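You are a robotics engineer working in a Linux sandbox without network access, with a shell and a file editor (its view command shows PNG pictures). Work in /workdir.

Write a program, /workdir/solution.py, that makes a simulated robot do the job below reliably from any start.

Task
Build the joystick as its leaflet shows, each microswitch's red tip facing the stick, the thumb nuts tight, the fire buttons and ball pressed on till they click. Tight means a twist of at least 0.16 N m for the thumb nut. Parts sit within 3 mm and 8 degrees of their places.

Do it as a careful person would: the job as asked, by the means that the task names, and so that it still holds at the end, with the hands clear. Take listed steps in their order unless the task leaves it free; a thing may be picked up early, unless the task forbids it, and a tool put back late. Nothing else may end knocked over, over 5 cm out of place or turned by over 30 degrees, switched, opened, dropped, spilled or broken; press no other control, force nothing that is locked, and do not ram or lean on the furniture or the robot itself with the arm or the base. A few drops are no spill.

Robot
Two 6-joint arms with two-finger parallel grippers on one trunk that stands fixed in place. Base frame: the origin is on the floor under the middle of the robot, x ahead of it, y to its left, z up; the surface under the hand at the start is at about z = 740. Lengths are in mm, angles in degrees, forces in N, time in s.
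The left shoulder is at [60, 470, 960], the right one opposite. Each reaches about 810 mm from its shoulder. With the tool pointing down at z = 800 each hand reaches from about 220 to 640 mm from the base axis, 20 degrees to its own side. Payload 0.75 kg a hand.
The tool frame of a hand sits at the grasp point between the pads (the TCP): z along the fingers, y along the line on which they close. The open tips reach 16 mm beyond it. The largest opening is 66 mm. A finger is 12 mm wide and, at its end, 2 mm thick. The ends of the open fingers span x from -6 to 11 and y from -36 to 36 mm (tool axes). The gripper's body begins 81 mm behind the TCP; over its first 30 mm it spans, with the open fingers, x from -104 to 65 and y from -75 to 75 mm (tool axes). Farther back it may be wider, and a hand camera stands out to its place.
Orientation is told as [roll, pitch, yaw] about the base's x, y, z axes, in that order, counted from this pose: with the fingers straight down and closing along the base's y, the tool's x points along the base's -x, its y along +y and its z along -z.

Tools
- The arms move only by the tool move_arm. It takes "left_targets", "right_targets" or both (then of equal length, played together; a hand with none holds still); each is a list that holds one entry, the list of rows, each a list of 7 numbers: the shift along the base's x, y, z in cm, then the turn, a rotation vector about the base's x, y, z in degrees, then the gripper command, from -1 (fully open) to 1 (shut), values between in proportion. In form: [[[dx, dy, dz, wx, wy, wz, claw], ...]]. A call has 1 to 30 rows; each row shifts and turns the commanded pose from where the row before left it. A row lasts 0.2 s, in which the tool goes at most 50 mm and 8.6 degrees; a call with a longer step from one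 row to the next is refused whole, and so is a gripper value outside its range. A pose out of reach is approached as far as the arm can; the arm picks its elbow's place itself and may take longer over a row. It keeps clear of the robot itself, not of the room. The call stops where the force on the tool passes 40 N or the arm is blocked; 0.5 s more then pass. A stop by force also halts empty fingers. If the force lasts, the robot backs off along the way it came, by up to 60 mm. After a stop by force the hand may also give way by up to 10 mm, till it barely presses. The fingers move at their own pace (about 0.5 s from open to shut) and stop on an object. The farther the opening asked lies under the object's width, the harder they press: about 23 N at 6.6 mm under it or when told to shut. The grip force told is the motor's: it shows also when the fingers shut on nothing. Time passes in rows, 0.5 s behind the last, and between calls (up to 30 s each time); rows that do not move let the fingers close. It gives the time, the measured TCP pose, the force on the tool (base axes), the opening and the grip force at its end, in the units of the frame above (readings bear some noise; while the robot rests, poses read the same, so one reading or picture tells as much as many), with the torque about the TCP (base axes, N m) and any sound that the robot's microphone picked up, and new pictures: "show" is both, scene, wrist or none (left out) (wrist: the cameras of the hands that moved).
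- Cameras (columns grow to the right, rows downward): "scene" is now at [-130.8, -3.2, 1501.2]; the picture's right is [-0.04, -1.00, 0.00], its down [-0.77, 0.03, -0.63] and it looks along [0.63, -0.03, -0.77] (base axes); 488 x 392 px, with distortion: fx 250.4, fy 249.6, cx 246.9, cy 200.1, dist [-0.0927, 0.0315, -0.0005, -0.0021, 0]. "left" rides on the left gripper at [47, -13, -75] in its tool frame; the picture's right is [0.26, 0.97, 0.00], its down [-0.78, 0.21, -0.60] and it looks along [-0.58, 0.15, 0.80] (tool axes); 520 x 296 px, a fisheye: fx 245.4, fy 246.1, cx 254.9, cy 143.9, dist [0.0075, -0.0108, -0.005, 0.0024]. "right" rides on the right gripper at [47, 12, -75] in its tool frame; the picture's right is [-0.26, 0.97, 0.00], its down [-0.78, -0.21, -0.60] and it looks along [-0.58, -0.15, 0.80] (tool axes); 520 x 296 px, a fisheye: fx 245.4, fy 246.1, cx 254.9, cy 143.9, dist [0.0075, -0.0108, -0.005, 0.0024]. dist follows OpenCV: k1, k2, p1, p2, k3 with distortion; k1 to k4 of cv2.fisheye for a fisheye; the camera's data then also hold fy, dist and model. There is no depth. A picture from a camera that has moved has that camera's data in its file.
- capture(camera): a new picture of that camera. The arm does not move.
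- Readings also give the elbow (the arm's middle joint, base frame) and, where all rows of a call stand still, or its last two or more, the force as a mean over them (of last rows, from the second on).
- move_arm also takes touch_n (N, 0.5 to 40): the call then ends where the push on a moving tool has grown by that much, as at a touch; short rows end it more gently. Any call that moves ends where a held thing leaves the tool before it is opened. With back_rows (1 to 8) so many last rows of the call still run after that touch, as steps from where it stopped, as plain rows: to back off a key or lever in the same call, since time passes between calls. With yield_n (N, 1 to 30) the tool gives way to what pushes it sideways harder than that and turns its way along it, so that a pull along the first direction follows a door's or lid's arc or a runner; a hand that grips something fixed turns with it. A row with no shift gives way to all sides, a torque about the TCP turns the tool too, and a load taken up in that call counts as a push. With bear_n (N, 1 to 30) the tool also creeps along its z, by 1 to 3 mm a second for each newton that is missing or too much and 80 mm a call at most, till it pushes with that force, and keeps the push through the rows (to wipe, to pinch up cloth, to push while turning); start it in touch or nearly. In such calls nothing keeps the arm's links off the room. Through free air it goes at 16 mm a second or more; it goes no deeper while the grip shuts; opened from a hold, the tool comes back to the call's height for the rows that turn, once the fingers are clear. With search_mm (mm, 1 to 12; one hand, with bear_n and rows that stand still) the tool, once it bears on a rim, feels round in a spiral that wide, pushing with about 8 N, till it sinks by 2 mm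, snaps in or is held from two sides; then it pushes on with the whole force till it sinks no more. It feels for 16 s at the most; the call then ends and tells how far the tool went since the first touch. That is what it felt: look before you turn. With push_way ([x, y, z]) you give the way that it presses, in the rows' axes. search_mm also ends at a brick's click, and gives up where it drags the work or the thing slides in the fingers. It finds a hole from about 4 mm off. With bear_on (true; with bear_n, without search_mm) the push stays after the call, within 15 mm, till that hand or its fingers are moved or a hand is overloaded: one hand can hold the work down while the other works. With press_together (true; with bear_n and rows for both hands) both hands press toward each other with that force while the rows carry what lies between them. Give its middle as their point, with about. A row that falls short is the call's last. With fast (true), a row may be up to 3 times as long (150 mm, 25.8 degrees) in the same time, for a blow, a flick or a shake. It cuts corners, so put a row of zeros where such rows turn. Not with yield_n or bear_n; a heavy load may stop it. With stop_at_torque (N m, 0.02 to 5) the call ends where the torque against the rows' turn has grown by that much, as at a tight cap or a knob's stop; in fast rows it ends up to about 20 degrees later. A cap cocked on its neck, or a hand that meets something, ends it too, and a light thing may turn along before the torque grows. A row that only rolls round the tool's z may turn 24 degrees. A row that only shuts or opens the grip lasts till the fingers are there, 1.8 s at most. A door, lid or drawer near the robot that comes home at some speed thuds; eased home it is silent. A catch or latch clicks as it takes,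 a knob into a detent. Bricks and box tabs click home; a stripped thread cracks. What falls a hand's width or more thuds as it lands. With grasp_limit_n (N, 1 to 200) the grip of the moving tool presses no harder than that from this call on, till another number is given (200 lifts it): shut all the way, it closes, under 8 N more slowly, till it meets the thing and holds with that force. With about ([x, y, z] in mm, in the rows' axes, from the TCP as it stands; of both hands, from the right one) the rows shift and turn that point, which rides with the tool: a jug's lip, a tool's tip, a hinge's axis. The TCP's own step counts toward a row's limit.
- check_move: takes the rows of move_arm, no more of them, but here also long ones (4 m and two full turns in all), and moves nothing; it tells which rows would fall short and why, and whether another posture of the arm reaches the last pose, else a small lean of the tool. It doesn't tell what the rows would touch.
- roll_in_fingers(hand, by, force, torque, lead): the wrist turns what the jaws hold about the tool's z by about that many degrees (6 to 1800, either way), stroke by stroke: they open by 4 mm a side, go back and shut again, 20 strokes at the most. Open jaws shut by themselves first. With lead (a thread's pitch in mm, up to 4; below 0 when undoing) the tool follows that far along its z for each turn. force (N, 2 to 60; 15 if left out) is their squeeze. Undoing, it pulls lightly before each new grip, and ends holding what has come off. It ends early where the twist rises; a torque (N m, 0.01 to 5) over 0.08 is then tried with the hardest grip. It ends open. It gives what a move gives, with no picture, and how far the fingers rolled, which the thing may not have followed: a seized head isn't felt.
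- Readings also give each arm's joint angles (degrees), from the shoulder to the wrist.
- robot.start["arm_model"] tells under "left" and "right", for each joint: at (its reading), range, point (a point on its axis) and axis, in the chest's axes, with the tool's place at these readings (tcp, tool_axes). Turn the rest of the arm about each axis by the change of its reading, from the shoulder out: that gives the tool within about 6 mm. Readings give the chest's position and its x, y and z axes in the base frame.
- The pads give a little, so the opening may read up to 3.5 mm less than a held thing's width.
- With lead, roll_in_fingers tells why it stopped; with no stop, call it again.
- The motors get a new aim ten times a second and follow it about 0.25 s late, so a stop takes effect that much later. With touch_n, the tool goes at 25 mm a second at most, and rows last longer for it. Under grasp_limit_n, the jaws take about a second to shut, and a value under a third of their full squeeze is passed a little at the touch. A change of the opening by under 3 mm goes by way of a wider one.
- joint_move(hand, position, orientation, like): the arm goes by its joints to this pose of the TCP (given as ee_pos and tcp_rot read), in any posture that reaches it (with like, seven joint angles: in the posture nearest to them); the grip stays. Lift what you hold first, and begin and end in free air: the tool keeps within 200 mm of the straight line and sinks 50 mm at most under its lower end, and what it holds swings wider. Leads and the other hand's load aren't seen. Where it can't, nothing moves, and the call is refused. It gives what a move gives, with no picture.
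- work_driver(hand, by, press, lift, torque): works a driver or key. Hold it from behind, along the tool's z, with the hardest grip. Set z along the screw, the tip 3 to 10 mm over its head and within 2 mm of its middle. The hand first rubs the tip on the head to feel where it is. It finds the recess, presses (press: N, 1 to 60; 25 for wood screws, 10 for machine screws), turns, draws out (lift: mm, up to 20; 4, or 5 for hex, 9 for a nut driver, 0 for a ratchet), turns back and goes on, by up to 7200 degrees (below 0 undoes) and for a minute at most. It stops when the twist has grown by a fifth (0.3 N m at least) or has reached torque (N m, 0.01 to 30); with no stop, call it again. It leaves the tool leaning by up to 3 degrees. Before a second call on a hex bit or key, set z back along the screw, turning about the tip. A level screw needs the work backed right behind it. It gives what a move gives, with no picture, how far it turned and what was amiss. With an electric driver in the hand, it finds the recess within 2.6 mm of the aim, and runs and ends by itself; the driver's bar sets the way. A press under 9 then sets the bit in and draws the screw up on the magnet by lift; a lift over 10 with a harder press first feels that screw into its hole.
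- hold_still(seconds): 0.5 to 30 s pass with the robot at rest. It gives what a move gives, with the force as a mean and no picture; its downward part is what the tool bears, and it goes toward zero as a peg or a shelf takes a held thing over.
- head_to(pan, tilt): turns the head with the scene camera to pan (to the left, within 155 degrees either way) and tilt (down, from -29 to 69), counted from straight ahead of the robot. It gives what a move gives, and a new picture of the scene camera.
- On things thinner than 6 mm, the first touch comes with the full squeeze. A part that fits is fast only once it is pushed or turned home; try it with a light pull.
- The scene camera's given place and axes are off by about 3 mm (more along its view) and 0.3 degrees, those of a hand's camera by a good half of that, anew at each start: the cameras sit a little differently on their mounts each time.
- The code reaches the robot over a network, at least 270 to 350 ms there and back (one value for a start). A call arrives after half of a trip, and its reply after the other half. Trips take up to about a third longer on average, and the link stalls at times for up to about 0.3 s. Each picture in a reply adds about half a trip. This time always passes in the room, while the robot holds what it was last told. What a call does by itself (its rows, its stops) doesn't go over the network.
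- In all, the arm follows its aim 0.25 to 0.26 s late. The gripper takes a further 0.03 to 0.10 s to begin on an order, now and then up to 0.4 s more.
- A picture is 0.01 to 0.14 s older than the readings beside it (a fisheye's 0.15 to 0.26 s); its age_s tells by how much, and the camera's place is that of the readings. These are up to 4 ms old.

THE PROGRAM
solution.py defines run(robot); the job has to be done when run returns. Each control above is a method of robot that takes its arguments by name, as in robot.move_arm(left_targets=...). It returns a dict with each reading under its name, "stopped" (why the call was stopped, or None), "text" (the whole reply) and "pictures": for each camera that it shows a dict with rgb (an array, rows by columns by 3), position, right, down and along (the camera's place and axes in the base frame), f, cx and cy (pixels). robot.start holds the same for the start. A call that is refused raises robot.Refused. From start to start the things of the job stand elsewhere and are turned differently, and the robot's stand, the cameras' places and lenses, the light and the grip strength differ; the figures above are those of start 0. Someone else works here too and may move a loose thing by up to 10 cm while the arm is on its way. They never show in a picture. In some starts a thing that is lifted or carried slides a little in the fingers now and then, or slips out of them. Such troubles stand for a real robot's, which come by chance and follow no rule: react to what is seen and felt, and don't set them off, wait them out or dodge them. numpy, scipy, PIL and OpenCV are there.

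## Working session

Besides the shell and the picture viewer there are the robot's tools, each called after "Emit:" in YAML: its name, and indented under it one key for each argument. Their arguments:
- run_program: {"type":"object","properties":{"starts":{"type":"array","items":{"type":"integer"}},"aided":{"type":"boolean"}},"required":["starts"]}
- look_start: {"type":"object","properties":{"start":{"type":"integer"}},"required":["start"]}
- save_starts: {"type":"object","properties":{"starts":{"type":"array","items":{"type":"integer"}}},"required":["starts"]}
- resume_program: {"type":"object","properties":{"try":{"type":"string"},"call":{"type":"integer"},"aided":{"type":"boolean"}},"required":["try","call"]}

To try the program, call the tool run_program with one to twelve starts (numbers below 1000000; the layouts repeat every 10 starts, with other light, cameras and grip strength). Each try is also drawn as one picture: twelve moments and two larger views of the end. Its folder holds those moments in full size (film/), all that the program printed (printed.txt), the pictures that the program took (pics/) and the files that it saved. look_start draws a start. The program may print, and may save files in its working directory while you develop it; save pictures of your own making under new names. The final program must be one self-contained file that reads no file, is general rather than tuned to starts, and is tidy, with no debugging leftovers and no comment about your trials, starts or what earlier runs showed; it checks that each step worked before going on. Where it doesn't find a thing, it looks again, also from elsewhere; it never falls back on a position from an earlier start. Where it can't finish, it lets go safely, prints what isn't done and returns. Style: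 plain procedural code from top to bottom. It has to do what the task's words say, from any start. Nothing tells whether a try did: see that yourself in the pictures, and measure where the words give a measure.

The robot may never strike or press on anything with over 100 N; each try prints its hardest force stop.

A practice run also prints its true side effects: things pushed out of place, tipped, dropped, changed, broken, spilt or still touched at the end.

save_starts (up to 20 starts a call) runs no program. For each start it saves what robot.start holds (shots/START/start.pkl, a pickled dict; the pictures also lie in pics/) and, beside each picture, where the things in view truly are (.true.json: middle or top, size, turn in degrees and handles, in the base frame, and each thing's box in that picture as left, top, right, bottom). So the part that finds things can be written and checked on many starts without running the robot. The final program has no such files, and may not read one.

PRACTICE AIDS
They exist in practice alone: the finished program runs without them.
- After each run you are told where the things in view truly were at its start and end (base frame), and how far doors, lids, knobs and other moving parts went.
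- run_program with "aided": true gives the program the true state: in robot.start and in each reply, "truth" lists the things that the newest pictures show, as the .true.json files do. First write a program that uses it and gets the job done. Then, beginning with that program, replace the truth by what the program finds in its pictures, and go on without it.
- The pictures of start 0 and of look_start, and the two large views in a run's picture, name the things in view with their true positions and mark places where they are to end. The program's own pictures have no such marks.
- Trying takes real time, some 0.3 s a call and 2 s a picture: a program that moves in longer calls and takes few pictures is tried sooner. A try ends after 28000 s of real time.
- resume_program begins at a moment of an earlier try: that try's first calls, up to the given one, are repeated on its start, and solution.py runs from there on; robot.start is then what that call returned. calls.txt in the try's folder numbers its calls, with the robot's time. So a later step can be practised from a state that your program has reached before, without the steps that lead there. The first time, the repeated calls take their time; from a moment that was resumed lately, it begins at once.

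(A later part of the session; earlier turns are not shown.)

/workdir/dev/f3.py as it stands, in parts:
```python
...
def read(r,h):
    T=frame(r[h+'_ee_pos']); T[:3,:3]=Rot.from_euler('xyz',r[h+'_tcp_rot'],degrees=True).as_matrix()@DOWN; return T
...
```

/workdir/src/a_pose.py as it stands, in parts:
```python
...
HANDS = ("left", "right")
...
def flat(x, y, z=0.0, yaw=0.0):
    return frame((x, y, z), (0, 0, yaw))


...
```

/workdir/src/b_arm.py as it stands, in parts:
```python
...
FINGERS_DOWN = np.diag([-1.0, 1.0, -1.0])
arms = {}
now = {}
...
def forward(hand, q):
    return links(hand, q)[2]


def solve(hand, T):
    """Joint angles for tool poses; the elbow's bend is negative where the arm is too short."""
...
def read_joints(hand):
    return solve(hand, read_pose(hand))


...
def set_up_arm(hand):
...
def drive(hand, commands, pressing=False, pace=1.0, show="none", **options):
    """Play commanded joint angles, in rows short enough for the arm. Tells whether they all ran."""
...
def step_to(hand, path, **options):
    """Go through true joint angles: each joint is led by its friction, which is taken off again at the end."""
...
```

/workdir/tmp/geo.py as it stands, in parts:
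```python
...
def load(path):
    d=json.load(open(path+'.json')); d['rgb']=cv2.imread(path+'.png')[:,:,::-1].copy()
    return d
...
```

```bash
cd /workdir; head -20 runs/008_start1/printed.txt; cat > dev/u1.py <<'E'
import pickle,numpy as np
np.set_printoptions(suppress=True,linewidth=220,precision=2,floatmode='fixed',sign=' ')
L=pickle.load(open('runs/008_start1/log.pkl','rb'))
F=[l for l in L if l['tag']=='fine' and l['h']=='left']
for l in F[8:48]:
    print('want',l['cs'][-1]-l['q0'],'got',l['q']-l['q0'],'c0',l['c0']-l['q0'])
for l in L:
    if l['tag']=='down' and l['h']=='left': print(l['r']['left_ee_pos'],l['r']['left_contact_force'],l['cs'][-1]-l['q'])
E
python3 dev/u1.py
```

```text
[305.84275372 299.94974579 199.71544757] [-175.  -182.8   12.  -175.     8.  -175. ] [175.   -8.8 166.8 175.  126.  175. ]
[305.84638301 300.09526821 199.7120427 ] [-175.  -182.8   12.  -175.     8.  -175. ] [175.   -8.8 166.8 175.  125.9 175. ]
7! 7! 7! 7! 7! 7! 7! 7! 7! 7! 7! 7! 7! 7! 7! 7! 7! 2 7! 5 4 7! 7! 7! 6 
[ 0.00000000e+00  4.58064344e-01  2.23355731e-01  5.09527112e-05
 -1.75770813e-03 -3.65553108e-09]
0 [-1.2, 1.2, 1.8] [0.0, -0.04, 0.01] [271.1, 59.3, 758.4] [-0.    0.   -0.06 -0.01  0.16  0.  ]
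5 [1.7, -3.3, 8.3] [-0.28, -0.17, -0.02] [271.4, 59.7, 758.4] [ 0.04 -0.32  0.61  0.03 -0.79 -0.08]
10 [4.4, -9.4, 20.5] [-0.13, -0.27, -0.1] [271.5, 60.0, 758.1] [ 0.02 -0.45  0.97  0.19 -1.31 -0.11]
15 [-2.2, 4.7, 2.3] [-0.22, -0.11, -0.04] [271.9, 60.1, 758.3] [ 0.07 -0.51  1.04  0.19 -1.42 -0.07]
20 [-2.1, 2.8, 1.5] [-0.32, -0.12, 0.02] [271.8, 60.3, 758.3] [ 0.07 -0.45  0.9   0.18 -1.15  0.05]
25 [-2.4, 4.4, 1.8] [-0.28, -0.22, -0.08] [271.6, 60.5, 758.1] [-0.15 -0.45  0.96  0.85 -1.18 -0.14]
15 [6.0, -8.9, 37.8] [0.53, -0.04, -0.26] [271.9, 60.8, 758.1] [-0.02 -0.47  1.01  0.59 -1.21 -0.12]
5 [-4.2, 6.9, 12.7] [-0.2, -0.28, -0.16] [271.6, 60.3, 758.4] [ 0.06 -0.23  0.43  0.15 -0.39  0.06]
0 1.5 [-0.54  0.65  2.1  -0.18  1.   -0.  ] [0. 0. 0. 0. 0. 0.]
0 -1.5 [ 0.01 -0.18  1.1   0.06  0.64  0.03] [0. 0. 0. 0. 0. 0.]
3 1.5 [-0.16  0.2   1.96  0.04  1.1   0.07] [0. 0. 0. 0. 0. 0.]
3 -1.5 [-0.1   1.16  2.05 -0.05  0.78 -0.  ] [0. 0. 0. 0. 0. 0.]
4 1.5 [ -0.34 -16.75 -14.49   0.31  -4.85   0.22] [-0.01  5.08  1.76 -0.63  2.65  0.41]
4 -1.5 [-0.37  0.78  2.11 -0.    0.99  0.07] [0. 0. 0. 0. 0. 0.]
5 1.5 [ 0.07 -0.01  1.44 -0.01  0.81 -0.02] [0. 0. 0. 0. 0. 0.]
want [ 0.00 -0.05 -0.84  0.17  0.94 -0.43] got [-0.01 -0.04 -0.50  0.29  0.96 -0.51] c0 [-0.01 -0.24 -0.24  0.08  0.13 -0.11]
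want [ 0.00 -0.19  0.00 -0.10 -0.42  0.08] got [ 0.03  0.08 -0.13 -0.08 -0.26  0.05] c0 [ 0.01 -0.00 -0.24 -0.08 -0.02  0.08]
want [ 0.00 -0.20  0.00 -0.09 -0.01  0.07] got [-0.03 -0.08  0.06 -0.13  0.30 -0.10] c0 [-0.03 -0.27  0.13 -0.02 -0.13  0.02]
want [ 0.00 -0.16  0.00  0.12 -0.39  0.11] got [ 0.02 -0.06  0.10  0.15 -0.62  0.08] c0 [ 0.03 -0.12 -0.06  0.04 -0.13  0.11]
want [ 0.00 -0.14  0.00 -0.08  0.13  0.06] got [-0.02  0.02 -0.11  0.08  0.50 -0.05] c0 [-0.02 -0.09 -0.10 -0.03  0.13  0.03]
want [ 0.00 -0.10  0.00 -0.09 -0.25  0.07] got [ 0.03  0.01 -0.04 -0.18 -0.38  0.09] c0 [ 0.02 -0.16  0.11 -0.08 -0.13  0.11]
want [ 0.00  0.07  0.00  0.73  0.40  0.87] got [-0.01  0.29  0.05  0.50  0.10  0.83] c0 [-0.03 -0.11  0.04  0.08  0.13 -0.02]
want [ 0.00 -0.24  0.00  0.26  0.25  0.02] got [ 0.03  0.06 -0.05  0.20  0.20 -0.03] c0 [ 0.01 -0.21 -0.05  0.08  0.13  0.04]
want [ 0.00 -0.27  0.00 -0.02  0.11  0.11] got [ 0.08 -0.01  0.01 -0.11  0.09  0.12] c0 [-0.03 -0.30  0.05  0.06  0.05  0.05]
want [ 0.00 -0.27  0.00 -0.12  0.01  0.14] got [-0.01 -0.06 -0.01 -0.12  0.36  0.03] c0 [-0.08 -0.27 -0.01  0.08  0.02 -0.01]
want [ 0.00 -0.21  0.00  0.01 -0.35  0.10] got [-0.00 -0.06  0.05  0.14 -0.68 -0.04] c0 [ 0.01 -0.21  0.01 -0.00 -0.13  0.11]
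want [ 0.00 -0.17  0.00 -0.13  0.28  0.14] got [-0.00  0.01 -0.05 -0.02  0.35  0.00] c0 [ 0.00 -0.15 -0.05 -0.08  0.13  0.11]
want [ 0.00 -0.15  0.00 -0.10 -0.01  0.13] got [ 0.04  0.01 -0.14 -0.31  0.12  0.13] c0 [ 0.00 -0.18  0.05 -0.08 -0.07  0.11]
want [-0.62 -0.17  0.45  0.43 -0.67 -1.39] got [-0.60 -0.02  0.05  0.66 -0.50 -1.30] c0 [-0.04 -0.16  0.14  0.08 -0.12  0.00]
want [ 0.00  0.07  0.00 -0.26  0.28 -0.06] got [ 0.00  0.41 -0.07 -0.38  0.53 -0.08] c0 [-0.02 -0.15  0.24 -0.08 -0.13 -0.08]
want [ 0.00 -0.55  0.45  0.11 -0.69  0.03] got [ 0.04  0.06 -0.11  0.04 -0.45  0.13] c0 [-0.00 -0.34  0.07  0.08 -0.13  0.02]
want [ 0.00 -0.61  0.56 -0.02 -0.24 -0.03] got [-0.00 -0.10  0.37  0.01 -0.37 -0.30] c0 [-0.04 -0.61  0.24  0.07 -0.13 -0.10]
want [ 0.00 -0.40  0.00 -0.02  0.34  0.26] got [ 0.01  0.06 -0.11 -0.03  0.45  0.52] c0 [ 0.00 -0.51  0.19 -0.03  0.13  0.11]
want [ 0.00 -0.40  0.00 -0.02  0.01 -0.24] got [-0.00 -0.09  0.14  0.11 -0.15 -0.33] c0 [-0.01 -0.46  0.11  0.01 -0.11 -0.11]
want [ 0.00 -0.39  0.00 -0.12  0.00  0.10] got [ 0.02  0.01  0.06 -0.21 -0.09  0.18] c0 [ 0.00 -0.32 -0.14 -0.08  0.13  0.10]
want [ 0.00 -0.64  0.68 -0.28 -0.52  1.34] got [ 0.01 -0.01  0.89 -0.32 -0.69  1.42] c0 [-0.02 -0.40 -0.06  0.08  0.09 -0.08]
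want [ 0.00 -0.75  0.00 -0.00 -0.06 -0.05] got [ 0.01 -0.12  0.14  0.01 -0.32 -0.09] c0 [-0.01 -0.63 -0.21  0.03  0.13 -0.08]
want [ 0.00 -0.71  0.00 -0.04  0.10  0.06] got [ 0.02 -0.01  0.04 -0.12  0.27  0.15] c0 [-0.01 -0.63 -0.14 -0.02  0.13  0.04]
want [ 0.00 -0.72  0.00  0.03 -0.21 -0.06] got [ 0.01 -0.01 -0.02  0.11  0.03 -0.02] c0 [-0.02 -0.69 -0.04  0.08 -0.13 -0.09]
want [ 0.00 -0.70  0.00 -0.10 -0.23 -0.02] got [-0.01 -0.10  0.05 -0.09 -0.36  0.03] c0 [-0.01 -0.69  0.02 -0.07 -0.13 -0.04]
want [ 0.00 -0.40 -0.41  0.00  0.54 -0.06] got [ 0.01 -0.02 -0.34  0.10  0.57 -0.13] c0 [ 0.01 -0.60 -0.05 -0.01  0.13 -0.04]
want [ 0.00 -0.42  0.00 -0.12 -0.11  0.09] got [ 0.06 -0.07  0.13 -0.21 -0.17  0.13] c0 [-0.01 -0.38 -0.07 -0.08 -0.03  0.07]
want [ 0.00  0.11 -0.67  0.48  0.19 -1.04] got [ 0.00  0.12  0.05  0.30 -0.06 -0.90] c0 [-0.06 -0.35 -0.13  0.08  0.06 -0.04]
want [ 0.00 -0.01 -0.72  0.17  0.25 -0.14] got [ 0.04  0.09 -0.75  0.23  0.38 -0.24] c0 [-0.00 -0.01 -0.24  0.08  0.13 -0.11]
want [ 0.00 -0.08  0.00 -0.17 -0.09  0.17] got [ 0.00  0.03 -0.11  0.00  0.08 -0.00] c0 [-0.04 -0.10  0.03 -0.06 -0.12  0.10]
want [ 0.00  0.00  0.00 -0.17 -0.08  0.17] got [-0.02 -0.08  0.20 -0.29 -0.53 -0.02] c0 [-0.00 -0.10  0.11 -0.08 -0.13  0.11]
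want [ 0.00 -0.07  0.00  0.17  0.25  0.16] got [-0.00  0.05 -0.11  0.19  0.48  0.33] c0 [ 0.02  0.08 -0.20  0.08  0.13  0.11]
want [ 0.00  0.00  0.00 -0.00 -0.12 -0.18] got [-0.00  0.01 -0.04  0.00  0.03 -0.00] c0 [ 0.00 -0.12  0.11 -0.01 -0.13 -0.11]
want [ 0.00  0.00  0.00  0.01 -0.10 -0.19] got [ 0.03 -0.05  0.03  0.10  0.12 -0.30] c0 [ 0.00 -0.01  0.04 -0.00 -0.13 -0.11]
want [ 0.00 -0.23  0.70  0.57 -0.76 -0.25] got [-0.03  0.08  0.44  0.54 -0.69 -0.21] c0 [-0.03  0.05 -0.03 -0.08 -0.13  0.11]
want [ 0.00 -0.16  0.00  0.11  0.22 -0.11] got [ 0.05 -0.00 -0.15  0.18  0.57 -0.01] c0 [ 0.03 -0.31  0.24  0.02 -0.07 -0.04]
want [ 0.00 -0.30  0.41 -0.18 -0.64 -0.02] got [-0.02 -0.01 -0.03 -0.06 -0.57 -0.00] c0 [-0.05 -0.16  0.15 -0.07 -0.13 -0.10]
want [ 0.00 -0.29  0.44 -0.07 -0.07 -0.05] got [ 0.04 -0.05  0.40 -0.10 -0.35 -0.33] c0 [ 0.02 -0.29  0.24 -0.08 -0.07 -0.01]
want [ 0.00 -0.22  0.00 -0.08  0.33  0.36] got [-0.01 -0.10  0.14 -0.25  0.44  0.58] c0 [-0.04 -0.24  0.04  0.03  0.13  0.11]
want [ 0.00 -0.20  0.00  0.19 -0.28 -0.23] got [ 0.02  0.01 -0.01  0.24 -0.38 -0.36] c0 [ 0.01 -0.12 -0.14  0.08 -0.11 -0.11]
[270.8, 59.7, 772.0] [-5.7, 9.3, 0.2] [-0.07  0.30 -0.11 -0.02  0.10 -0.15]
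[270.7, 59.6, 766.7] [1.9, -2.0, -0.3] [-0.05  0.26 -0.10 -0.02  0.14 -0.14]
[271.4, 58.2, 763.3] [2.7, -6.7, -0.4] [-0.08  0.44 -0.06  0.09  0.33 -0.24]
[271.0, 59.3, 758.4] [1.1, -2.5, 4.0] [-0.06  0.47 -0.10 -0.03  0.03 -0.15]
[271.1, 59.2, 758.3] [-1.0, 1.9, 12.4] [-0.07  1.07 -0.08 -0.03 -0.59 -0.15]
[271.2, 59.2, 758.3] [-1.7, 3.1, 20.2] [-0.08  1.76 -0.21 -0.03 -1.04 -0.16]
[271.2, 59.2, 758.2] [-9.8, 19.7, 25.5] [-0.08  2.44 -0.37 -0.04 -1.47 -0.15]
```

```bash
cd /workdir; cat > dev/u1.py <<'E'
import pickle,numpy as np
exec(open('src/a_pose.py').read()); exec(open('src/b_arm.py').read())
np.set_printoptions(suppress=True,linewidth=220,precision=2,floatmode='fixed',sign=' ')
L=pickle.load(open('runs/008_start1/log.pkl','rb'))
class R: start=pickle.load(open('shots/1/start.pkl','rb'))
now.update(robot=R,reply=R.start); set_up_arm('left')
F=[l for l in L if l['tag']=='fine' and l['h']=='left']
Q=np.array([l['q'] for l in F]); Jr=np.array([np.delete(l['r']['left_joint angles'],2) for l in F])*[-1,1,1,1,1,-1]
for sg in (1,-1): print((Q-Jr*[1,1,1,sg,1,sg]).std(0))
print(np.corrcoef((Q-Jr)[:,[1,2,4]].T))
print(F[3]['r']['text'])
for a,l in zip(F[7:37],F[8:38]):
    p=lambda q:forward('left',q)[:3,3]
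    print('want',p(l['cs'][-1])-p(l['q0']),'got',p(l['q'])-p(l['q0']),'wantq',l['cs'][-1]-l['q0'],'dj',np.delete(np.array(l['r']['left_joint angles'])-a['r']['left_joint angles'],2)*[-1,1,1,1,1,-1])
E
python3 dev/u1.py
```

```text
[ 0.04  0.05  0.06  0.78  0.06  0.05]
[ 0.04  0.05  0.06  0.04  0.06  1.73]
[[ 1.00 -0.70  0.57]
 [-0.70  1.00 -0.72]
 [ 0.57 -0.72  1.00]]
time_s: 13.3
left_ee_pos: [289.7, 1.0, 855.1]
left_tcp_rot: [-0.4, 0.4, -59.4]
left_contact_force: [0.9, -4.1, -0.1]
left_wrist_torque: [-0.31, -0.16, 0.04]
left_gripper_width: 66.0
left_grip_force: 0.0
left_joint angles: [63.7, 40.3, 0.0, 68.3, 0.5, 71.8, 4.1]
left_elbow: [166.5, 254.8, 1151.8]
right_ee_pos: [248.8, -560.1, 957.7]
right_tcp_rot: [1.1, -0.2, 0.0]
right_contact_force: [0.3, 0.1, 0.1]
right_wrist_torque: [-0.12, 0.08, -0.01]
right_gripper_width: 66.1
right_grip_force: 0.0
right_joint angles: [-26.5, -25.0, 0.0, 134.4, 1.1, 70.9, -26.9]
right_elbow: [-4.7, -435.5, 1256.6]
left joints allow a turn about the tool's z of: [180.0, -170.0]
chest position: [0.2, -0.0, 960.0]
chest axes: [[1.0, 0.0, 0.0], [0.0, 1.0, 0.0], [0.0, 0.0, 1.0]]
head pan, tilt: [-3.1, 60.4]
want [ 1.01 -0.79  4.61] got [ 0.50  1.00  2.90] wantq [ 0.00 -0.05 -0.84  0.17  0.94 -0.43] dj [-0.00  0.00 -0.50 -0.20  1.00 -0.50]
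want [ 0.49 -1.76  1.72] got [ 0.60 -1.30 -0.10] wantq [ 0.00 -0.19  0.00 -0.10 -0.42  0.08] dj [-0.00 -0.10  0.00  0.00 -0.40 -0.00]
want [-0.08 -0.47  1.81] got [-1.20  0.80  0.40] wantq [ 0.00 -0.20  0.00 -0.09 -0.01  0.07] dj [-0.00  0.00  0.00  0.20  0.40 -0.00]
want [ 1.09 -1.27  1.42] got [ 1.40 -1.30  0.10] wantq [ 0.00 -0.16  0.00  0.12 -0.39  0.11] dj [-0.00  0.00  0.00 -0.20 -0.50 -0.00]
want [-0.31  0.05  1.31] got [-0.50  1.10  0.40] wantq [ 0.00 -0.14  0.00 -0.08  0.13  0.06] dj [-0.00  0.00 -0.10  0.00  0.40 -0.00]
want [ 0.19 -1.08  0.91] got [ 0.40 -1.50  0.10] wantq [ 0.00 -0.10  0.00 -0.09 -0.25  0.07] dj [-0.00  0.00  0.00  0.10 -0.40 -0.00]
want [ 1.49  2.46 -0.69] got [ 0.90  1.70 -2.90] wantq [ 0.00  0.07  0.00  0.73  0.40  0.87] dj [-0.00  0.30  0.00 -0.50  0.10  0.90]
want [ 0.57  0.77  2.19] got [ 0.60  0.90 -0.30] wantq [ 0.00 -0.24  0.00  0.26  0.25  0.02] dj [-0.00  0.00  0.10 -0.20  0.10 -0.00]
want [-0.01 -0.13  2.48] got [ 0.20  0.50  0.00] wantq [ 0.00 -0.27  0.00 -0.02  0.11  0.11] dj [ 0.10  0.00  0.00  0.10  0.10  0.10]
want [-0.15 -0.60  2.49] got [-0.90  0.80  0.60] wantq [ 0.00 -0.27  0.00 -0.12  0.01  0.14] dj [ 0.10  0.00  0.00  0.20  0.40  0.10]
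want [ 0.74 -1.41  1.89] got [ 1.40 -1.80  0.30] wantq [ 0.00 -0.21  0.00  0.01 -0.35  0.10] dj [-0.00  0.00 -0.10 -0.20 -0.60 -0.00]
want [-0.66  0.40  1.59] got [-0.50  0.80  0.20] wantq [ 0.00 -0.17  0.00 -0.13  0.28  0.14] dj [-0.10 -0.10  0.00  0.10  0.30 -0.00]
want [-0.16 -0.41  1.38] got [-0.50 -0.60  0.60] wantq [ 0.00 -0.15  0.00 -0.10 -0.01  0.13] dj [-0.00  0.00 -0.10  0.20  0.10 -0.00]
want [-3.61 -2.12 -0.69] got [-2.30 -2.80 -0.10] wantq [-0.62 -0.17  0.45  0.43 -0.67 -1.39] dj [-0.50  0.00  0.00 -0.60 -0.40 -1.30]
want [-1.26  0.60 -0.61] got [-2.10  1.50 -3.40] wantq [ 0.00  0.07  0.00 -0.26  0.28 -0.06] dj [-0.00  0.40  0.00  0.40  0.50 -0.00]
want [ 0.81 -0.82  2.81] got [ 1.30 -1.60  0.00] wantq [ 0.00 -0.55  0.45  0.11 -0.69  0.03] dj [-0.00  0.00  0.00 -0.10 -0.60 -0.00]
want [-0.47  0.80  2.79] got [-0.20  0.40 -0.90] wantq [ 0.00 -0.61  0.56 -0.02 -0.24 -0.03] dj [-0.00  0.00  0.20  0.00 -0.20 -0.20]
want [-0.25  0.36  3.69] got [-0.50  1.00  0.00] wantq [ 0.00 -0.40  0.00 -0.02  0.34  0.26] dj [-0.00  0.00  0.00  0.00  0.30  0.50]
want [ 0.26 -0.66  3.69] got [ 0.30  0.20  0.10] wantq [ 0.00 -0.40  0.00 -0.02  0.01 -0.24] dj [-0.00  0.00  0.10 -0.10  0.00 -0.30]
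want [-0.05 -0.83  3.60] got [-0.50 -0.20 -0.40] wantq [ 0.00 -0.39  0.00 -0.12  0.00  0.10] dj [-0.00 -0.10  0.10  0.30 -0.20  0.10]
want [-1.06  0.05  2.50] got [-1.80  1.60 -4.30] wantq [ 0.00 -0.64  0.68 -0.28 -0.52  1.34] dj [-0.00  0.00  0.90  0.20 -0.70  1.40]
want [ 0.71 -1.48  6.82] got [ 0.40 -0.50  0.40] wantq [ 0.00 -0.75  0.00 -0.00 -0.06 -0.05] dj [-0.00  0.00  0.00  0.00 -0.20 -0.00]
want [ 0.31 -0.96  6.42] got [-0.70  0.90 -0.10] wantq [ 0.00 -0.71  0.00 -0.04  0.10  0.06] dj [ 0.10 -0.10  0.10  0.20  0.20  0.10]
want [ 1.02 -1.85  6.54] got [ 0.40  0.20  0.20] wantq [ 0.00 -0.72  0.00  0.03 -0.21 -0.06] dj [-0.00  0.00  0.00 -0.10  0.00 -0.00]
want [ 0.63 -2.05  6.34] got [ 0.20 -1.20  0.60] wantq [ 0.00 -0.70  0.00 -0.10 -0.23 -0.02] dj [-0.00 -0.10  0.00  0.10 -0.30  0.10]
want [ 0.46 -0.92  5.71] got [ 0.30  0.30  1.90] wantq [ 0.00 -0.40 -0.41  0.00  0.54 -0.06] dj [-0.00  0.00 -0.30 -0.10  0.50 -0.20]
want [ 0.17 -1.22  3.81] got [-0.10 -0.10  0.00] wantq [ 0.00 -0.42  0.00 -0.12 -0.11  0.09] dj [-0.00 -0.10  0.10  0.20 -0.10  0.20]
want [ 2.57 -1.67  2.31] got [ 0.80  0.70 -1.30] wantq [ 0.00  0.11 -0.67  0.48  0.19 -1.04] dj [ 0.10  0.20  0.00 -0.30  0.00 -0.90]
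want [ 1.76 -2.36  3.62] got [ 2.10 -1.70  2.90] wantq [ 0.00 -0.01 -0.72  0.17  0.25 -0.14] dj [-0.00  0.00 -0.60 -0.30  0.30 -0.40]
want [-0.30 -0.67  0.70] got [ 0.10 -0.20  0.30] wantq [ 0.00 -0.08  0.00 -0.17 -0.09  0.17] dj [-0.00  0.00 -0.10  0.00  0.00 -0.00]
```

```bash
cd /workdir; cat dev/e3.py; cat > dev/u2.py <<'E'
import pickle,numpy as np
np.set_printoptions(suppress=True,linewidth=250,precision=2,floatmode='fixed',sign=' ')
L=pickle.load(open('runs/007_start1/log.pkl','rb'))
import itertools
for (tag,h),g in itertools.groupby(L,key=lambda l:(l['tag'],l['h'])):
    g=list(g); print(tag,h,len(g),end='; ')
E
python3 dev/u2.py
```

```text
def run(robot):
    begin(robot); h='left'; rng=np.random.default_rng(0)
    goto('right',[300,-330,1000],[0,0,0])
    goto(h,[400,150,860],[0,0,-40]); q0=S['Q'][h].copy()
    step=np.array([.2,.2,.4,.2,.15,.25])
    for sg in [1]*12+[-1]*24+[1]*24+[-1]*12: play(h,[S['Q'][h]+sg*step],tag='stair')
    for n in (2,6):
        for k in range(8):
            sg=1 if k%2 else -1
            play(h,[q0+sg*np.array([2,2,4,2,2,3])*f for f in (.4,.8,1.2,1.2)]+[q0+sg*np.array([2,2,4,2,2,3])*1.2*(1-(i+1)/n) for i in range(n)],tag=f'ramp{n}')
    pickle.dump(S['log'],open('log.pkl','wb')); A=np.array([.6,-.9,2.,-.6,.6,.8])
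    for name,seq in (('dith1',[1.5,-1.3,1.1,-.9,.7,-.5,.3,0]),('dith2',[1.4,1.4,-1.2,-1.2,1,1,-.8,-.8,.6,.6,-.4,-.4,.2,0])):
        for k in range(10):
            q=q0+rng.normal(size=6)*A*.5; play(h,[(q+S['Q'][h])/2,q]+[q+A*f for f in seq],tag=name)
    pickle.dump(S['log'],open('log.pkl','wb'))
 right 1;  left 1; stair left 72; ramp2 left 8; ramp6 left 8; dith1 left 10; dith2 left 10; 
```

```bash
cd /workdir; cat > dev/u2.py <<'E'
import pickle,numpy as np
np.set_printoptions(suppress=True,linewidth=250,precision=2,floatmode='fixed',sign=' ')
L=pickle.load(open('runs/007_start1/log.pkl','rb'))
S=[l for l in L if l['tag']=='stair']
for a,l in zip(S[:50],S[1:]):
    j=lambda l:np.delete(l['r']['left_joint angles'],2)
    print(l['qc']-a['qc'],j(l)-j(a),l['qc']-j(l),round(l['r']['time_s']-a['r']['time_s'],2))
E
python3 dev/u2.py
```

```text
[ 0.20  0.20  0.40  0.20  0.15  0.25] [ 0.10  0.20  0.50  0.20  0.00  0.00] [ 0.60  0.86  0.02 -0.89 -0.13  1.12] 1.0
[ 0.20  0.20  0.40  0.20  0.15  0.25] [ 0.10  0.20  0.40  0.20  0.00  0.10] [ 0.70  0.86  0.02 -0.89  0.02  1.27] 1.2
[ 0.20  0.20  0.40  0.20  0.15  0.25] [ 0.20  0.30  0.30  0.00  0.10  0.80] [ 0.70  0.76  0.12 -0.69  0.07  0.72] 1.0
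[ 0.20  0.20  0.40  0.20  0.15  0.25] [ 0.20  0.00  0.70  0.30  0.00  0.00] [ 0.70  0.96 -0.18 -0.79  0.22  0.97] 1.0
[ 0.20  0.20  0.40  0.20  0.15  0.25] [ 0.30  0.30  0.20  0.10  0.10  0.30] [ 0.60  0.86  0.02 -0.69  0.27  0.92] 1.1
[ 0.20  0.20  0.40  0.20  0.15  0.25] [ 0.30  0.20  0.50  0.10  0.20  0.30] [ 0.50  0.86 -0.08 -0.59  0.22  0.87] 1.0
[ 0.20  0.20  0.40  0.20  0.15  0.25] [ 0.00  0.30  0.50  0.20  0.30  0.30] [ 0.70  0.76 -0.18 -0.59  0.07  0.82] 1.1
[ 0.20  0.20  0.40  0.20  0.15  0.25] [ 0.20  0.00  0.60  0.30  0.00  0.00] [ 0.70  0.96 -0.38 -0.69  0.22  1.07] 1.0
[ 0.20  0.20  0.40  0.20  0.15  0.25] [ 0.40  0.10  0.30  0.00  0.20  0.80] [ 0.50  1.06 -0.28 -0.49  0.17  0.52] 1.1
[ 0.20  0.20  0.40  0.20  0.15  0.25] [ 0.10  0.00  0.60  0.30  0.00  0.00] [ 0.60  1.26 -0.48 -0.59  0.32  0.77] 1.0
[ 0.20  0.20  0.40  0.20  0.15  0.25] [ 0.40  0.50  0.10  0.10  0.20  0.40] [ 0.40  0.96 -0.18 -0.49  0.27  0.62] 1.0
[-0.20 -0.20 -0.40 -0.20 -0.15 -0.25] [ 0.00  0.00  0.10  0.00  0.10  0.00] [ 0.20  0.76 -0.68 -0.69  0.02  0.37] 1.1
[-0.20 -0.20 -0.40 -0.20 -0.15 -0.25] [-0.30  0.00 -0.10  0.10  0.00 -0.30] [ 0.30  0.56 -0.98 -0.99 -0.13  0.42] 1.0
[-0.20 -0.20 -0.40 -0.20 -0.15 -0.25] [-0.20  0.00 -0.60 -0.30  0.00 -0.40] [ 0.30  0.36 -0.78 -0.89 -0.28  0.57] 1.0
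[-0.20 -0.20 -0.40 -0.20 -0.15 -0.25] [-0.30  0.10 -0.20 -0.20 -0.20 -0.40] [ 0.40  0.06 -0.98 -0.89 -0.23  0.72] 1.0
[-0.20 -0.20 -0.40 -0.20 -0.15 -0.25] [-0.10  0.00 -0.30 -0.20 -0.20 -0.10] [ 0.30 -0.14 -1.08 -0.89 -0.18  0.57] 1.2
[-0.20 -0.20 -0.40 -0.20 -0.15 -0.25] [-0.10  0.00 -0.70 -0.20  0.00 -0.20] [ 0.20 -0.34 -0.78 -0.89 -0.33  0.52] 1.1
[-0.20 -0.20 -0.40 -0.20 -0.15 -0.25] [-0.20  0.00 -0.40 -0.20 -0.20 -0.20] [ 0.20 -0.54 -0.78 -0.89 -0.28  0.47] 1.1
[-0.20 -0.20 -0.40 -0.20 -0.15 -0.25] [-0.20 -0.10 -0.10  0.00 -0.20 -0.10] [ 0.20 -0.64 -1.08 -1.09 -0.23  0.32] 1.1
[-0.20 -0.20 -0.40 -0.20 -0.15 -0.25] [-0.20  0.00 -0.50 -0.30 -0.10 -0.40] [ 0.20 -0.84 -0.98 -0.99 -0.28  0.47] 1.1
[-0.20 -0.20 -0.40 -0.20 -0.15 -0.25] [-0.10  0.00 -0.60 -0.40  0.00  0.00] [ 0.10 -1.04 -0.78 -0.79 -0.43  0.22] 1.0
[-0.20 -0.20 -0.40 -0.20 -0.15 -0.25] [-0.40  0.00 -0.30  0.00 -0.50 -0.90] [ 0.30 -1.24 -0.88 -0.99 -0.08  0.87] 1.2
[-0.20 -0.20 -0.40 -0.20 -0.15 -0.25] [-0.10  0.00 -0.60 -0.30  0.00  0.00] [ 0.20 -1.44 -0.68 -0.89 -0.23  0.62] 1.1
[-0.20 -0.20 -0.40 -0.20 -0.15 -0.25] [-0.20 -0.10 -0.40 -0.20 -0.10 -0.20] [ 0.20 -1.54 -0.68 -0.89 -0.28  0.57] 1.0
[-0.20 -0.20 -0.40 -0.20 -0.15 -0.25] [-0.20 -0.10 -0.50 -0.10 -0.10 -0.30] [ 0.20 -1.64 -0.58 -0.99 -0.33  0.62] 1.1
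[-0.20 -0.20 -0.40 -0.20 -0.15 -0.25] [-0.20 -0.20 -0.20 -0.10 -0.30 -0.50] [ 0.20 -1.64 -0.78 -1.09 -0.18  0.87] 1.0
[-0.20 -0.20 -0.40 -0.20 -0.15 -0.25] [-0.40 -0.30 -0.30 -0.20 -0.20 -0.20] [ 0.40 -1.54 -0.88 -1.09 -0.13  0.82] 1.0
[-0.20 -0.20 -0.40 -0.20 -0.15 -0.25] [-0.10 -0.30 -0.40 -0.10 -0.30 -0.10] [ 0.30 -1.44 -0.88 -1.19  0.02  0.67] 1.1
[-0.20 -0.20 -0.40 -0.20 -0.15 -0.25] [-0.30  0.00 -0.60 -0.10  0.10 -0.60] [ 0.40 -1.64 -0.68 -1.29 -0.23  1.02] 1.0
[-0.20 -0.20 -0.40 -0.20 -0.15 -0.25] [ 0.00 -0.20 -0.30 -0.60  0.00  0.00] [ 0.20 -1.64 -0.78 -0.89 -0.38  0.77] 1.1
[-0.20 -0.20 -0.40 -0.20 -0.15 -0.25] [-0.30 -0.30 -0.20 -0.10 -0.40 -0.20] [ 0.30 -1.54 -0.98 -0.99 -0.13  0.72] 1.0
[-0.20 -0.20 -0.40 -0.20 -0.15 -0.25] [-0.30 -0.10 -0.40 -0.10  0.00 -0.20] [ 0.40 -1.64 -0.98 -1.09 -0.28  0.67] 1.0
[-0.20 -0.20 -0.40 -0.20 -0.15 -0.25] [-0.10 -0.10 -0.70  0.10 -0.10 -0.60] [ 0.30 -1.74 -0.68 -1.39 -0.33  1.02] 1.0
[-0.20 -0.20 -0.40 -0.20 -0.15 -0.25] [-0.30  0.00 -0.50 -0.40 -0.10 -0.20] [ 0.40 -1.94 -0.58 -1.19 -0.38  0.97] 1.0
[-0.20 -0.20 -0.40 -0.20 -0.15 -0.25] [-0.10 -0.40 -0.20 -0.30 -0.20 -0.10] [ 0.30 -1.74 -0.78 -1.09 -0.33  0.82] 1.1
[ 0.20  0.20  0.40  0.20  0.15  0.25] [ 0.00 -0.10  0.00  0.00 -0.20  0.00] [ 0.50 -1.44 -0.38 -0.89  0.02  1.07] 1.0
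[ 0.20  0.20  0.40  0.20  0.15  0.25] [ 0.20  0.00  0.10  0.20  0.00  0.10] [ 0.50 -1.24 -0.08 -0.89  0.17  1.22] 1.0
[ 0.20  0.20  0.40  0.20  0.15  0.25] [ 0.20  0.00  0.60  0.00  0.20  0.60] [ 0.50 -1.04 -0.28 -0.69  0.12  0.87] 1.1
[ 0.20  0.20  0.40  0.20  0.15  0.25] [ 0.20 -0.10  0.30  0.20  0.00  0.20] [ 0.50 -0.74 -0.18 -0.69  0.27  0.92] 1.1
[ 0.20  0.20  0.40  0.20  0.15  0.25] [ 0.20  0.00  0.30  0.40  0.00  0.00] [ 0.50 -0.54 -0.08 -0.89  0.42  1.17] 1.0
[ 0.20  0.20  0.40  0.20  0.15  0.25] [ 0.20  0.00  0.30 -0.10  0.20  0.70] [ 0.50 -0.34  0.02 -0.59  0.37  0.72] 1.1
[ 0.20  0.20  0.40  0.20  0.15  0.25] [ 0.10  0.00  0.40  0.40  0.30  0.00] [ 0.60 -0.14  0.02 -0.79  0.22  0.97] 1.0
[ 0.20  0.20  0.40  0.20  0.15  0.25] [ 0.10  0.00  0.40  0.30  0.20  0.00] [ 0.70  0.06  0.02 -0.89  0.17  1.22] 1.0
[ 0.20  0.20  0.40  0.20  0.15  0.25] [ 0.40  0.00  0.40  0.00  0.10  0.30] [ 0.50  0.26  0.02 -0.69  0.22  1.17] 1.1
[ 0.20  0.20  0.40  0.20  0.15  0.25] [ 0.20  0.00  0.30  0.30  0.30  0.60] [ 0.50  0.46  0.12 -0.79  0.07  0.82] 1.0
[ 0.20  0.20  0.40  0.20  0.15  0.25] [ 0.10  0.00  0.50  0.20  0.00  0.10] [ 0.60  0.66  0.02 -0.79  0.22  0.97] 1.0
[ 0.20  0.20  0.40  0.20  0.15  0.25] [ 0.20  0.00  0.60  0.20  0.10  0.00] [ 0.60  0.86 -0.18 -0.79  0.27  1.22] 1.0
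[ 0.20  0.20  0.40  0.20  0.15  0.25] [ 0.20  0.10  0.40  0.20  0.10  0.40] [ 0.60  0.96 -0.18 -0.79  0.32  1.07] 1.1
[ 0.20  0.20  0.40  0.20  0.15  0.25] [ 0.40  0.30  0.10  0.10  0.30  0.40] [ 0.40  0.86  0.12 -0.69  0.17  0.92] 1.0
[ 0.20  0.20  0.40  0.20  0.15  0.25] [ 0.10  0.10  0.50  0.20  0.60  0.50] [ 0.50  0.96  0.02 -0.69 -0.28  0.67] 1.2
```

```bash
cd /workdir; cat > dev/t2.py <<'E'
import pickle
def run(robot):
    now.update(robot=robot,reply=robot.start); log=[]; h='left'
    for x in HANDS: set_up_arm(x)
    def down(x,y,z,yaw): T=flat(x,y,z,yaw); T[:3,:3]=T[:3,:3]@FINGERS_DOWN; return T
    step_to('right',solve('right',down(250,-560,950,0)))
    drive(h,[solve(h,down(290,0,860,-60))]*3,pressing=True)
    def do(tag,ds,**k):
        c=arms[h]['command']; drive(h,c+np.cumsum(ds,0),pressing=True,**k)
        log.append(dict(tag=tag,c=arms[h]['command'].copy(),q=read_joints(h),r={k:v for k,v in now['reply'].items() if k not in('pictures','truth')}))
    E=np.eye(6)
    do('zero',[E[0]*0])
    for i in range(6): do('zero',[E[0]*0])
    for i in range(20): do('p4',[E[4]*.1])
    for i in range(20): do('p4slow',[E[4]*-.025]*4)
    for i in range(14): do('p3',[E[3]*.1])
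    for i in range(14): do('p5',[E[5]*.1])
    for i in range(8): do('swing',[E[1]*-1,E[1]*0,E[1]*1])
    for i in range(22): do('p1',[E[1]*-.2])
    for i in range(22): do('p1',[E[1]*.2])
    for i in range(12): do('p0',[E[0]*.05])
    pickle.dump(log,open('log.pkl','wb'))
E
cat src/a_pose.py src/b_arm.py dev/t2.py > solution.py
```

```text
(no output)
```

Emit:
run_program:
  starts: [1]
  aided: true

```text
start 1: the program ran to its end; ended at 167 s after 141 calls; force stops 0; side effects: none; picture: runs/009_start1/film.png
truly, at the start (base frame, mm): joystick case middle [567.0, -64.0, 765.0], turned -91.0 degrees; centring bush middle [639.0, 96.0, 746.0], turned 145.0 degrees; microswitch middle [463.0, 126.0, 745.0], turned 128.0 degrees; microswitch middle [377.0, 292.0, 745.0], turned 54.0 degrees; microswitch middle [593.0, 326.0, 745.0], turned -151.0 degrees; microswitch middle [492.0, 202.0, 745.0], turned -105.0 degrees; stick shaft middle [683.0, 220.0, 788.0], turned -91.0 degrees; gate plate middle [643.0, 221.0, 761.0], turned -91.0 degrees; joystick cover middle [627.0, -324.0, 747.0], turned 83.0 degrees; dust washer middle [378.0, -208.0, 745.0], turned -57.0 degrees; thumb nut middle [444.0, -160.0, 747.0], turned 15.0 degrees; fire button middle [389.0, 77.0, 754.0], turned 179.0 degrees; thumb nut middle [461.0, -252.0, 747.0], turned -122.0 degrees; fire button middle [461.0, -44.0, 754.0], turned 121.0 degrees; ball top middle [298.0, -218.0, 756.0], turned 115.0 degrees; parts rest middle [661.0, 220.0, 749.0], turned -91.0 degrees
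truly, at the end (base frame, mm): joystick case middle [567.0, -64.0, 765.0], turned -91.0 degrees; centring bush middle [639.0, 96.0, 746.0], turned 145.0 degrees; microswitch middle [463.0, 126.0, 745.0], turned 128.0 degrees; microswitch middle [377.0, 292.0, 745.0], turned 54.0 degrees; microswitch middle [593.0, 326.0, 745.0], turned -151.0 degrees; microswitch middle [492.0, 202.0, 745.0], turned -105.0 degrees; stick shaft middle [683.0, 220.0, 788.0], turned -91.0 degrees; gate plate middle [643.0, 221.0, 761.0], turned -91.0 degrees; joystick cover middle [627.0, -324.0, 747.0], turned 83.0 degrees; dust washer middle [378.0, -208.0, 745.0], turned -57.0 degrees; thumb nut middle [444.0, -160.0, 747.0], turned 15.0 degrees; fire button middle [389.0, 77.0, 754.0], turned 179.0 degrees; thumb nut middle [461.0, -252.0, 747.0], turned -122.0 degrees; fire button middle [461.0, -44.0, 754.0], turned 121.0 degrees; ball top middle [298.0, -218.0, 756.0], turned 115.0 degrees; five keycap middle [483.0, -576.0, 746.0], turned -65.0 degrees
```

```bash
cd /workdir; cat > dev/u2.py <<'E'
import pickle,numpy as np,itertools,glob
np.set_printoptions(suppress=True,linewidth=250,precision=2,floatmode='maxprec')
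L=pickle.load(open(sorted(glob.glob('runs/*/log.pkl'))[-1],'rb'))
for tag,g in itertools.groupby(L,key=lambda l:l['tag']):
    g=list(g); J=np.array([np.delete(l['r']['left_joint angles'],2) for l in g]); P=np.array([l['r']['left_ee_pos'] for l in g]); print(tag,g[0]['c']-g[0]['q'],g[-1]['c']-g[-1]['q'])
    for j in range(6):
        if np.ptp(J[:,j])>.15: print('  j',j,' '.join('%.1f'%x for x in J[:,j]-J[0,j]))
    for j in range(3):
        if np.ptp(P[:,j])>.35: print('  p',j,' '.join('%.1f'%x for x in P[:,j]-P[0,j]))
E
python3 dev/u2.py
```

```text
zero [-0.45  1.04 -1.5   0.75  0.3  -0.48] [-0.39  0.92 -1.18  0.74  0.3  -0.52]
  j 2 0.0 0.0 -0.1 -0.1 -0.1 -0.2 -0.2
  p 1 0.0 -0.4 -0.7 -0.9 -1.1 -1.3 -1.5
  p 2 0.0 0.1 0.2 0.3 0.5 0.5 0.5
p4 [-0.39  0.89 -1.14  0.73  0.5  -0.52] [-0.29  0.44 -0.9   0.65  0.7  -0.27]
  j 1 0.0 0.2 0.2 0.2 0.2 0.2 0.3 0.3 0.3 0.3 0.3 0.3 0.3 0.3 0.4 0.4 0.4 0.4 0.4 0.4
  j 2 0.0 -0.2 -0.2 -0.2 -0.2 -0.2 -0.3 -0.3 -0.3 -0.3 -0.3 -0.3 -0.2 -0.2 -0.3 -0.3 -0.3 -0.3 -0.3 -0.4
  j 3 0.0 0.2 0.2 0.2 0.2 0.1 0.1 0.1 0.1 0.0 0.0 0.1 0.2 0.2 0.1 0.1 0.1 0.0 0.0 0.0
  j 4 0.0 0.4 0.5 0.5 0.5 0.7 0.7 0.7 0.7 0.8 0.8 1.2 1.2 1.2 1.5 1.5 1.5 1.9 1.9 1.9
  j 5 0.0 0.0 0.0 0.0 0.0 0.0 0.0 0.0 0.0 0.1 0.1 0.1 0.1 0.1 0.1 0.1 0.1 0.2 0.2 0.2
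  p 0 0.0 -0.8 -0.8 -0.8 -0.8 -0.9 -0.9 -0.9 -0.9 -1.1 -1.3 -2.1 -2.3 -2.3 -2.7 -2.7 -2.7 -3.0 -3.0 -3.0
  p 1 0.0 0.8 0.7 0.6 0.6 1.3 1.2 1.2 1.3 1.5 1.6 2.6 2.7 2.8 3.9 3.8 3.8 4.8 4.7 4.6
  p 2 0.0 -1.5 -1.4 -1.5 -1.6 -1.6 -1.6 -1.7 -1.9 -1.9 -2.1 -2.3 -2.4 -2.5 -2.4 -2.5 -2.5 -2.7 -2.7 -2.8
p4slow [-0.28  0.36 -0.79  0.65  0.46 -0.27] [ 0.01  0.01 -0.24  0.79 -0.51 -0.02]
  j 0 0.0 0.1 0.1 0.1 0.1 0.1 0.1 0.1 0.1 0.1 0.2 0.2 0.2 0.3 0.3 0.3 0.3 0.3 0.3 0.3
  j 1 0.0 0.1 0.1 0.1 0.1 0.1 0.2 0.2 0.2 0.2 0.2 0.3 0.3 0.3 0.3 0.3 0.4 0.4 0.4 0.4
  j 2 0.0 -0.1 -0.1 -0.1 -0.2 -0.2 -0.3 -0.4 -0.4 -0.4 -0.4 -0.4 -0.4 -0.5 -0.6 -0.6 -0.5 -0.5 -0.6 -0.6
  j 3 0.0 0.0 0.0 0.0 0.0 0.0 0.0 0.0 0.2 0.2 0.2 0.2 0.2 -0.1 -0.1 0.1 0.1 0.1 0.1 0.1
  j 4 0.0 0.0 0.0 0.0 0.0 0.1 0.1 0.1 -0.3 -0.3 -0.4 -0.4 -0.4 -0.5 -0.5 -0.9 -1.0 -1.0 -1.0 -1.0
  j 5 0.0 0.1 0.1 0.1 0.1 0.1 0.1 0.1 0.1 0.1 0.1 0.1 0.1 0.3 0.3 0.3 0.3 0.3 0.3 0.3
  p 0 0.0 -0.3 -0.3 -0.4 -0.4 -0.4 -0.5 -0.4 -0.4 -0.5 -0.5 -0.6 -0.7 -0.4 -0.4 -0.1 -0.2 -0.3 -0.3 -0.4
  p 1 0.0 -0.1 -0.1 -0.1 -0.5 -0.7 -0.9 -0.9 -3.0 -2.9 -2.9 -3.0 -3.2 -4.2 -4.5 -6.0 -5.9 -5.9 -6.0 -6.2
  p 2 0.0 -0.2 -0.3 -0.3 -0.1 0.0 0.0 0.4 0.3 0.0 -0.1 -0.2 -0.4 -0.2 0.0 -0.2 -0.5 -0.6 -0.6 -0.6
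p3 [ 0.05  0.01 -0.24  0.68 -0.43 -0.03] [ 0.16 -0.07 -0.31  0.91 -0.16  0.01]
  j 3 0.0 0.0 0.0 0.0 0.0 0.0 -0.2 -0.5 -0.5 -0.5 -0.7 -0.7 -1.0 -1.0
  j 4 0.0 0.0 0.0 0.0 0.0 0.0 0.0 -0.1 -0.1 -0.1 -0.2 -0.2 -0.2 -0.2
  p 0 0.0 -0.1 -0.1 -0.2 -0.1 -0.1 0.6 1.5 1.5 1.4 1.8 1.8 2.4 2.5
  p 1 0.0 -0.1 -0.2 -0.4 -0.5 -0.5 -0.2 0.1 0.1 0.1 0.3 0.4 0.7 0.7
  p 2 0.0 -0.1 -0.1 -0.1 -0.1 -0.1 -0.1 -0.2 -0.4 -0.6 -0.6 -0.7 -0.9 -1.0
p5 [ 0.16 -0.11 -0.2   0.7  -0.23  0.07] [ 0.19 -0.24  0.05  0.69 -0.34  0.1 ]
  j 2 0.0 0.0 -0.1 -0.1 -0.1 -0.1 -0.1 -0.1 -0.2 -0.2 -0.2 -0.2 -0.2 -0.2
  j 5 0.0 0.0 0.0 0.0 0.0 -0.3 -0.3 -0.7 -0.7 -0.7 -1.1 -1.1 -1.1 -1.3
  p 1 0.0 -0.1 -0.2 -0.3 -0.4 -0.5 -0.5 -0.5 -0.5 -0.6 -0.6 -0.6 -0.7 -0.7
swing [ 0.21 -0.16 -0.11  0.78 -0.05 -0.1 ] [ 0.17 -0.2  -0.32  0.7  -0.4  -0.12]
  j 2 0.0 0.1 0.3 0.3 0.3 0.3 0.4 0.3
  j 3 0.0 0.0 -0.2 -0.1 -0.1 -0.1 -0.1 -0.1
  j 4 0.0 -0.1 -0.2 -0.2 -0.2 -0.1 -0.2 0.2
  p 0 0.0 0.0 0.3 -0.5 -0.4 -0.6 -0.6 -0.5
  p 1 0.0 0.2 1.3 1.3 0.8 1.3 1.3 2.4
  p 2 0.0 -0.5 -1.8 -1.7 -1.6 -1.4 -1.9 -1.4
p1 [ 0.18 -0.34 -0.41  0.7  -0.27 -0.11] [ 0.25  0.41 -0.19  0.76 -0.04 -0.16]
  j 1 0.0 0.0 0.0 0.0 0.0 0.0 -0.1 -0.1 -0.1 -0.1 -0.2 -0.3 -0.4 -0.6 -1.0 -1.0 -1.4 -1.4 -1.6 -1.7 -2.1 -2.2 -2.3 -2.3 -2.4 -2.4 -2.4 -2.4 -2.4 -2.4 -2.4 -2.4 -2.4 -2.4 -2.3 -2.3 -2.1 -1.8 -1.6 -1.5 -1.2 -1.1 -0.7 -0.5
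  j 2 0.0 -0.1 -0.1 -0.1 -0.2 -0.3 -0.2 -0.3 -0.3 -0.3 -0.3 -0.3 -0.3 -0.4 -0.3 -0.3 -0.3 -0.3 -0.3 -0.3 -0.3 -0.3 -0.4 -0.1 0.0 -0.1 -0.1 -0.1 -0.1 -0.1 -0.1 -0.1 -0.1 -0.1 -0.1 -0.1 -0.1 -0.1 -0.1 -0.1 -0.1 -0.2 -0.2 -0.2
  j 3 0.0 0.0 0.0 0.0 0.0 0.0 0.0 0.0 0.0 0.0 0.0 -0.2 -0.1 -0.1 -0.1 -0.1 -0.1 0.0 0.0 0.0 -0.2 -0.1 -0.1 -0.1 -0.1 -0.1 -0.1 -0.1 -0.1 -0.1 -0.1 -0.1 -0.1 -0.1 0.1 0.1 0.0 0.0 0.0 -0.1 0.1 0.0 0.0 0.0
  j 4 0.0 0.1 -0.1 -0.1 -0.1 -0.2 -0.5 -0.3 -0.2 -0.2 0.0 0.0 0.0 0.0 -0.5 -0.5 -0.4 -0.4 -0.3 -0.1 -0.1 -0.1 -0.1 -0.5 -0.4 -0.2 -0.3 -0.3 -0.4 -0.3 -0.5 -0.2 -0.2 -0.4 -0.2 -0.2 -0.2 -0.2 -0.2 -0.2 -0.2 -0.3 0.0 -0.2
  p 0 0.0 0.0 0.4 0.4 0.5 0.7 1.0 0.7 0.6 0.6 0.5 1.1 1.0 1.0 2.0 2.0 1.8 1.9 1.6 1.4 2.6 2.3 2.4 2.3 2.3 1.6 1.7 1.8 2.1 2.1 2.3 1.8 1.8 2.0 1.2 1.2 1.2 1.0 1.0 1.1 0.6 0.8 0.0 0.5
  p 1 0.0 0.0 -1.0 -1.1 -1.2 -2.0 -2.8 -2.3 -2.2 -2.2 -1.6 -1.8 -2.2 -2.4 -4.3 -4.3 -4.9 -4.8 -5.0 -4.3 -4.8 -5.0 -5.3 -5.9 -5.1 -4.5 -4.8 -4.9 -5.1 -5.1 -5.7 -4.9 -4.9 -5.4 -4.8 -4.8 -4.6 -4.3 -4.2 -3.8 -3.8 -3.8 -2.2 -3.0
  p 2 0.0 0.2 0.5 0.7 0.9 1.5 1.6 1.9 2.2 2.4 2.8 4.7 5.4 7.2 10.3 10.6 14.2 14.5 16.5 17.3 20.6 21.5 22.4 21.7 21.7 22.1 22.3 22.5 22.5 22.7 22.6 22.8 22.7 22.6 21.4 21.3 19.9 16.9 15.8 14.5 11.6 10.5 6.6 6.1
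p0 [ 0.3   0.38 -0.22  0.76  0.01 -0.16] [ 0.4   0.15 -0.18  0.67 -0.1   0.02]
  j 0 0.0 0.0 -0.1 -0.1 -0.1 -0.1 -0.1 -0.3 -0.3 -0.3 -0.4 -0.5
  j 1 0.0 0.0 0.0 0.0 0.0 0.0 0.1 0.1 0.1 0.1 0.1 0.2
  j 5 0.0 0.0 -0.1 -0.1 0.1 0.1 0.1 0.1 0.1 0.1 0.1 0.1
  p 0 0.0 0.0 0.8 0.8 1.0 1.1 1.1 2.4 2.4 2.6 2.7 3.7
  p 1 0.0 0.1 0.7 0.8 1.0 1.0 1.4 1.9 2.0 2.1 2.2 2.5
  p 2 0.0 -0.3 -0.8 -1.0 -1.2 -1.3 -1.2 -1.5 -1.6 -1.7 -1.8 -1.9
```

```bash
cd /workdir; cat > dev/u2.py <<'E'
import pickle,numpy as np
np.set_printoptions(suppress=True,linewidth=250,precision=2,floatmode='fixed',sign=' ')
L=pickle.load(open('runs/007_start1/log.pkl','rb'))
for t in ('ramp2','ramp6'):
  S=[l for l in L if l['tag']==t]
  for l in S[::2]+S[1::2]: print(t,l['qc']-np.delete(l['r']['left_joint angles'],2),l['r']['left_ee_pos'])
E
python3 dev/u2.py
```

```text
ramp2 [ 0.40  0.76 -0.48 -0.69  0.77  0.82] [401.6, 149.9, 864.0]
ramp2 [ 0.40  0.56 -0.28 -0.69  0.47  0.82] [400.9, 149.5, 863.3]
ramp2 [ 0.60  0.96 -0.38 -0.69  0.37  1.32] [402.4, 151.6, 865.8]
ramp2 [ 0.70  0.66  0.12 -0.69  0.27  1.22] [404.1, 150.6, 865.8]
ramp2 [ 0.20 -1.34 -1.18 -1.09 -0.23  0.52] [390.8, 155.1, 843.7]
ramp2 [ 0.10 -1.24 -1.38 -1.09 -0.53  0.42] [389.3, 156.3, 844.2]
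ramp2 [ 0.20 -1.24 -1.08 -0.89 -0.03  0.52] [392.5, 155.2, 845.1]
ramp2 [ 0.40 -1.64 -0.78 -0.79 -0.43  0.52] [393.4, 156.5, 843.0]
ramp6 [ 0.60  0.96 -0.38 -0.69  0.57  1.12] [402.6, 150.9, 865.8]
ramp6 [ 0.70  0.66 -0.18 -0.89  0.37  1.32] [402.9, 151.4, 864.0]
ramp6 [ 0.60  0.66 -0.08 -0.69  0.27  1.22] [402.6, 150.6, 865.1]
ramp6 [ 0.50  0.66  0.12 -0.59  0.17  0.92] [402.8, 149.8, 865.8]
ramp6 [ 0.30 -1.24 -0.98 -0.99 -0.33  0.82] [392.3, 155.7, 845.2]
ramp6 [ 0.30 -1.24 -0.68 -1.09 -0.43  0.62] [393.3, 154.7, 846.7]
ramp6 [ 0.30 -1.44 -0.78 -0.89 -0.43  0.82] [393.2, 155.5, 844.6]
ramp6 [ 0.20 -1.34 -0.98 -0.89 -0.33  0.52] [392.1, 155.1, 845.3]
```

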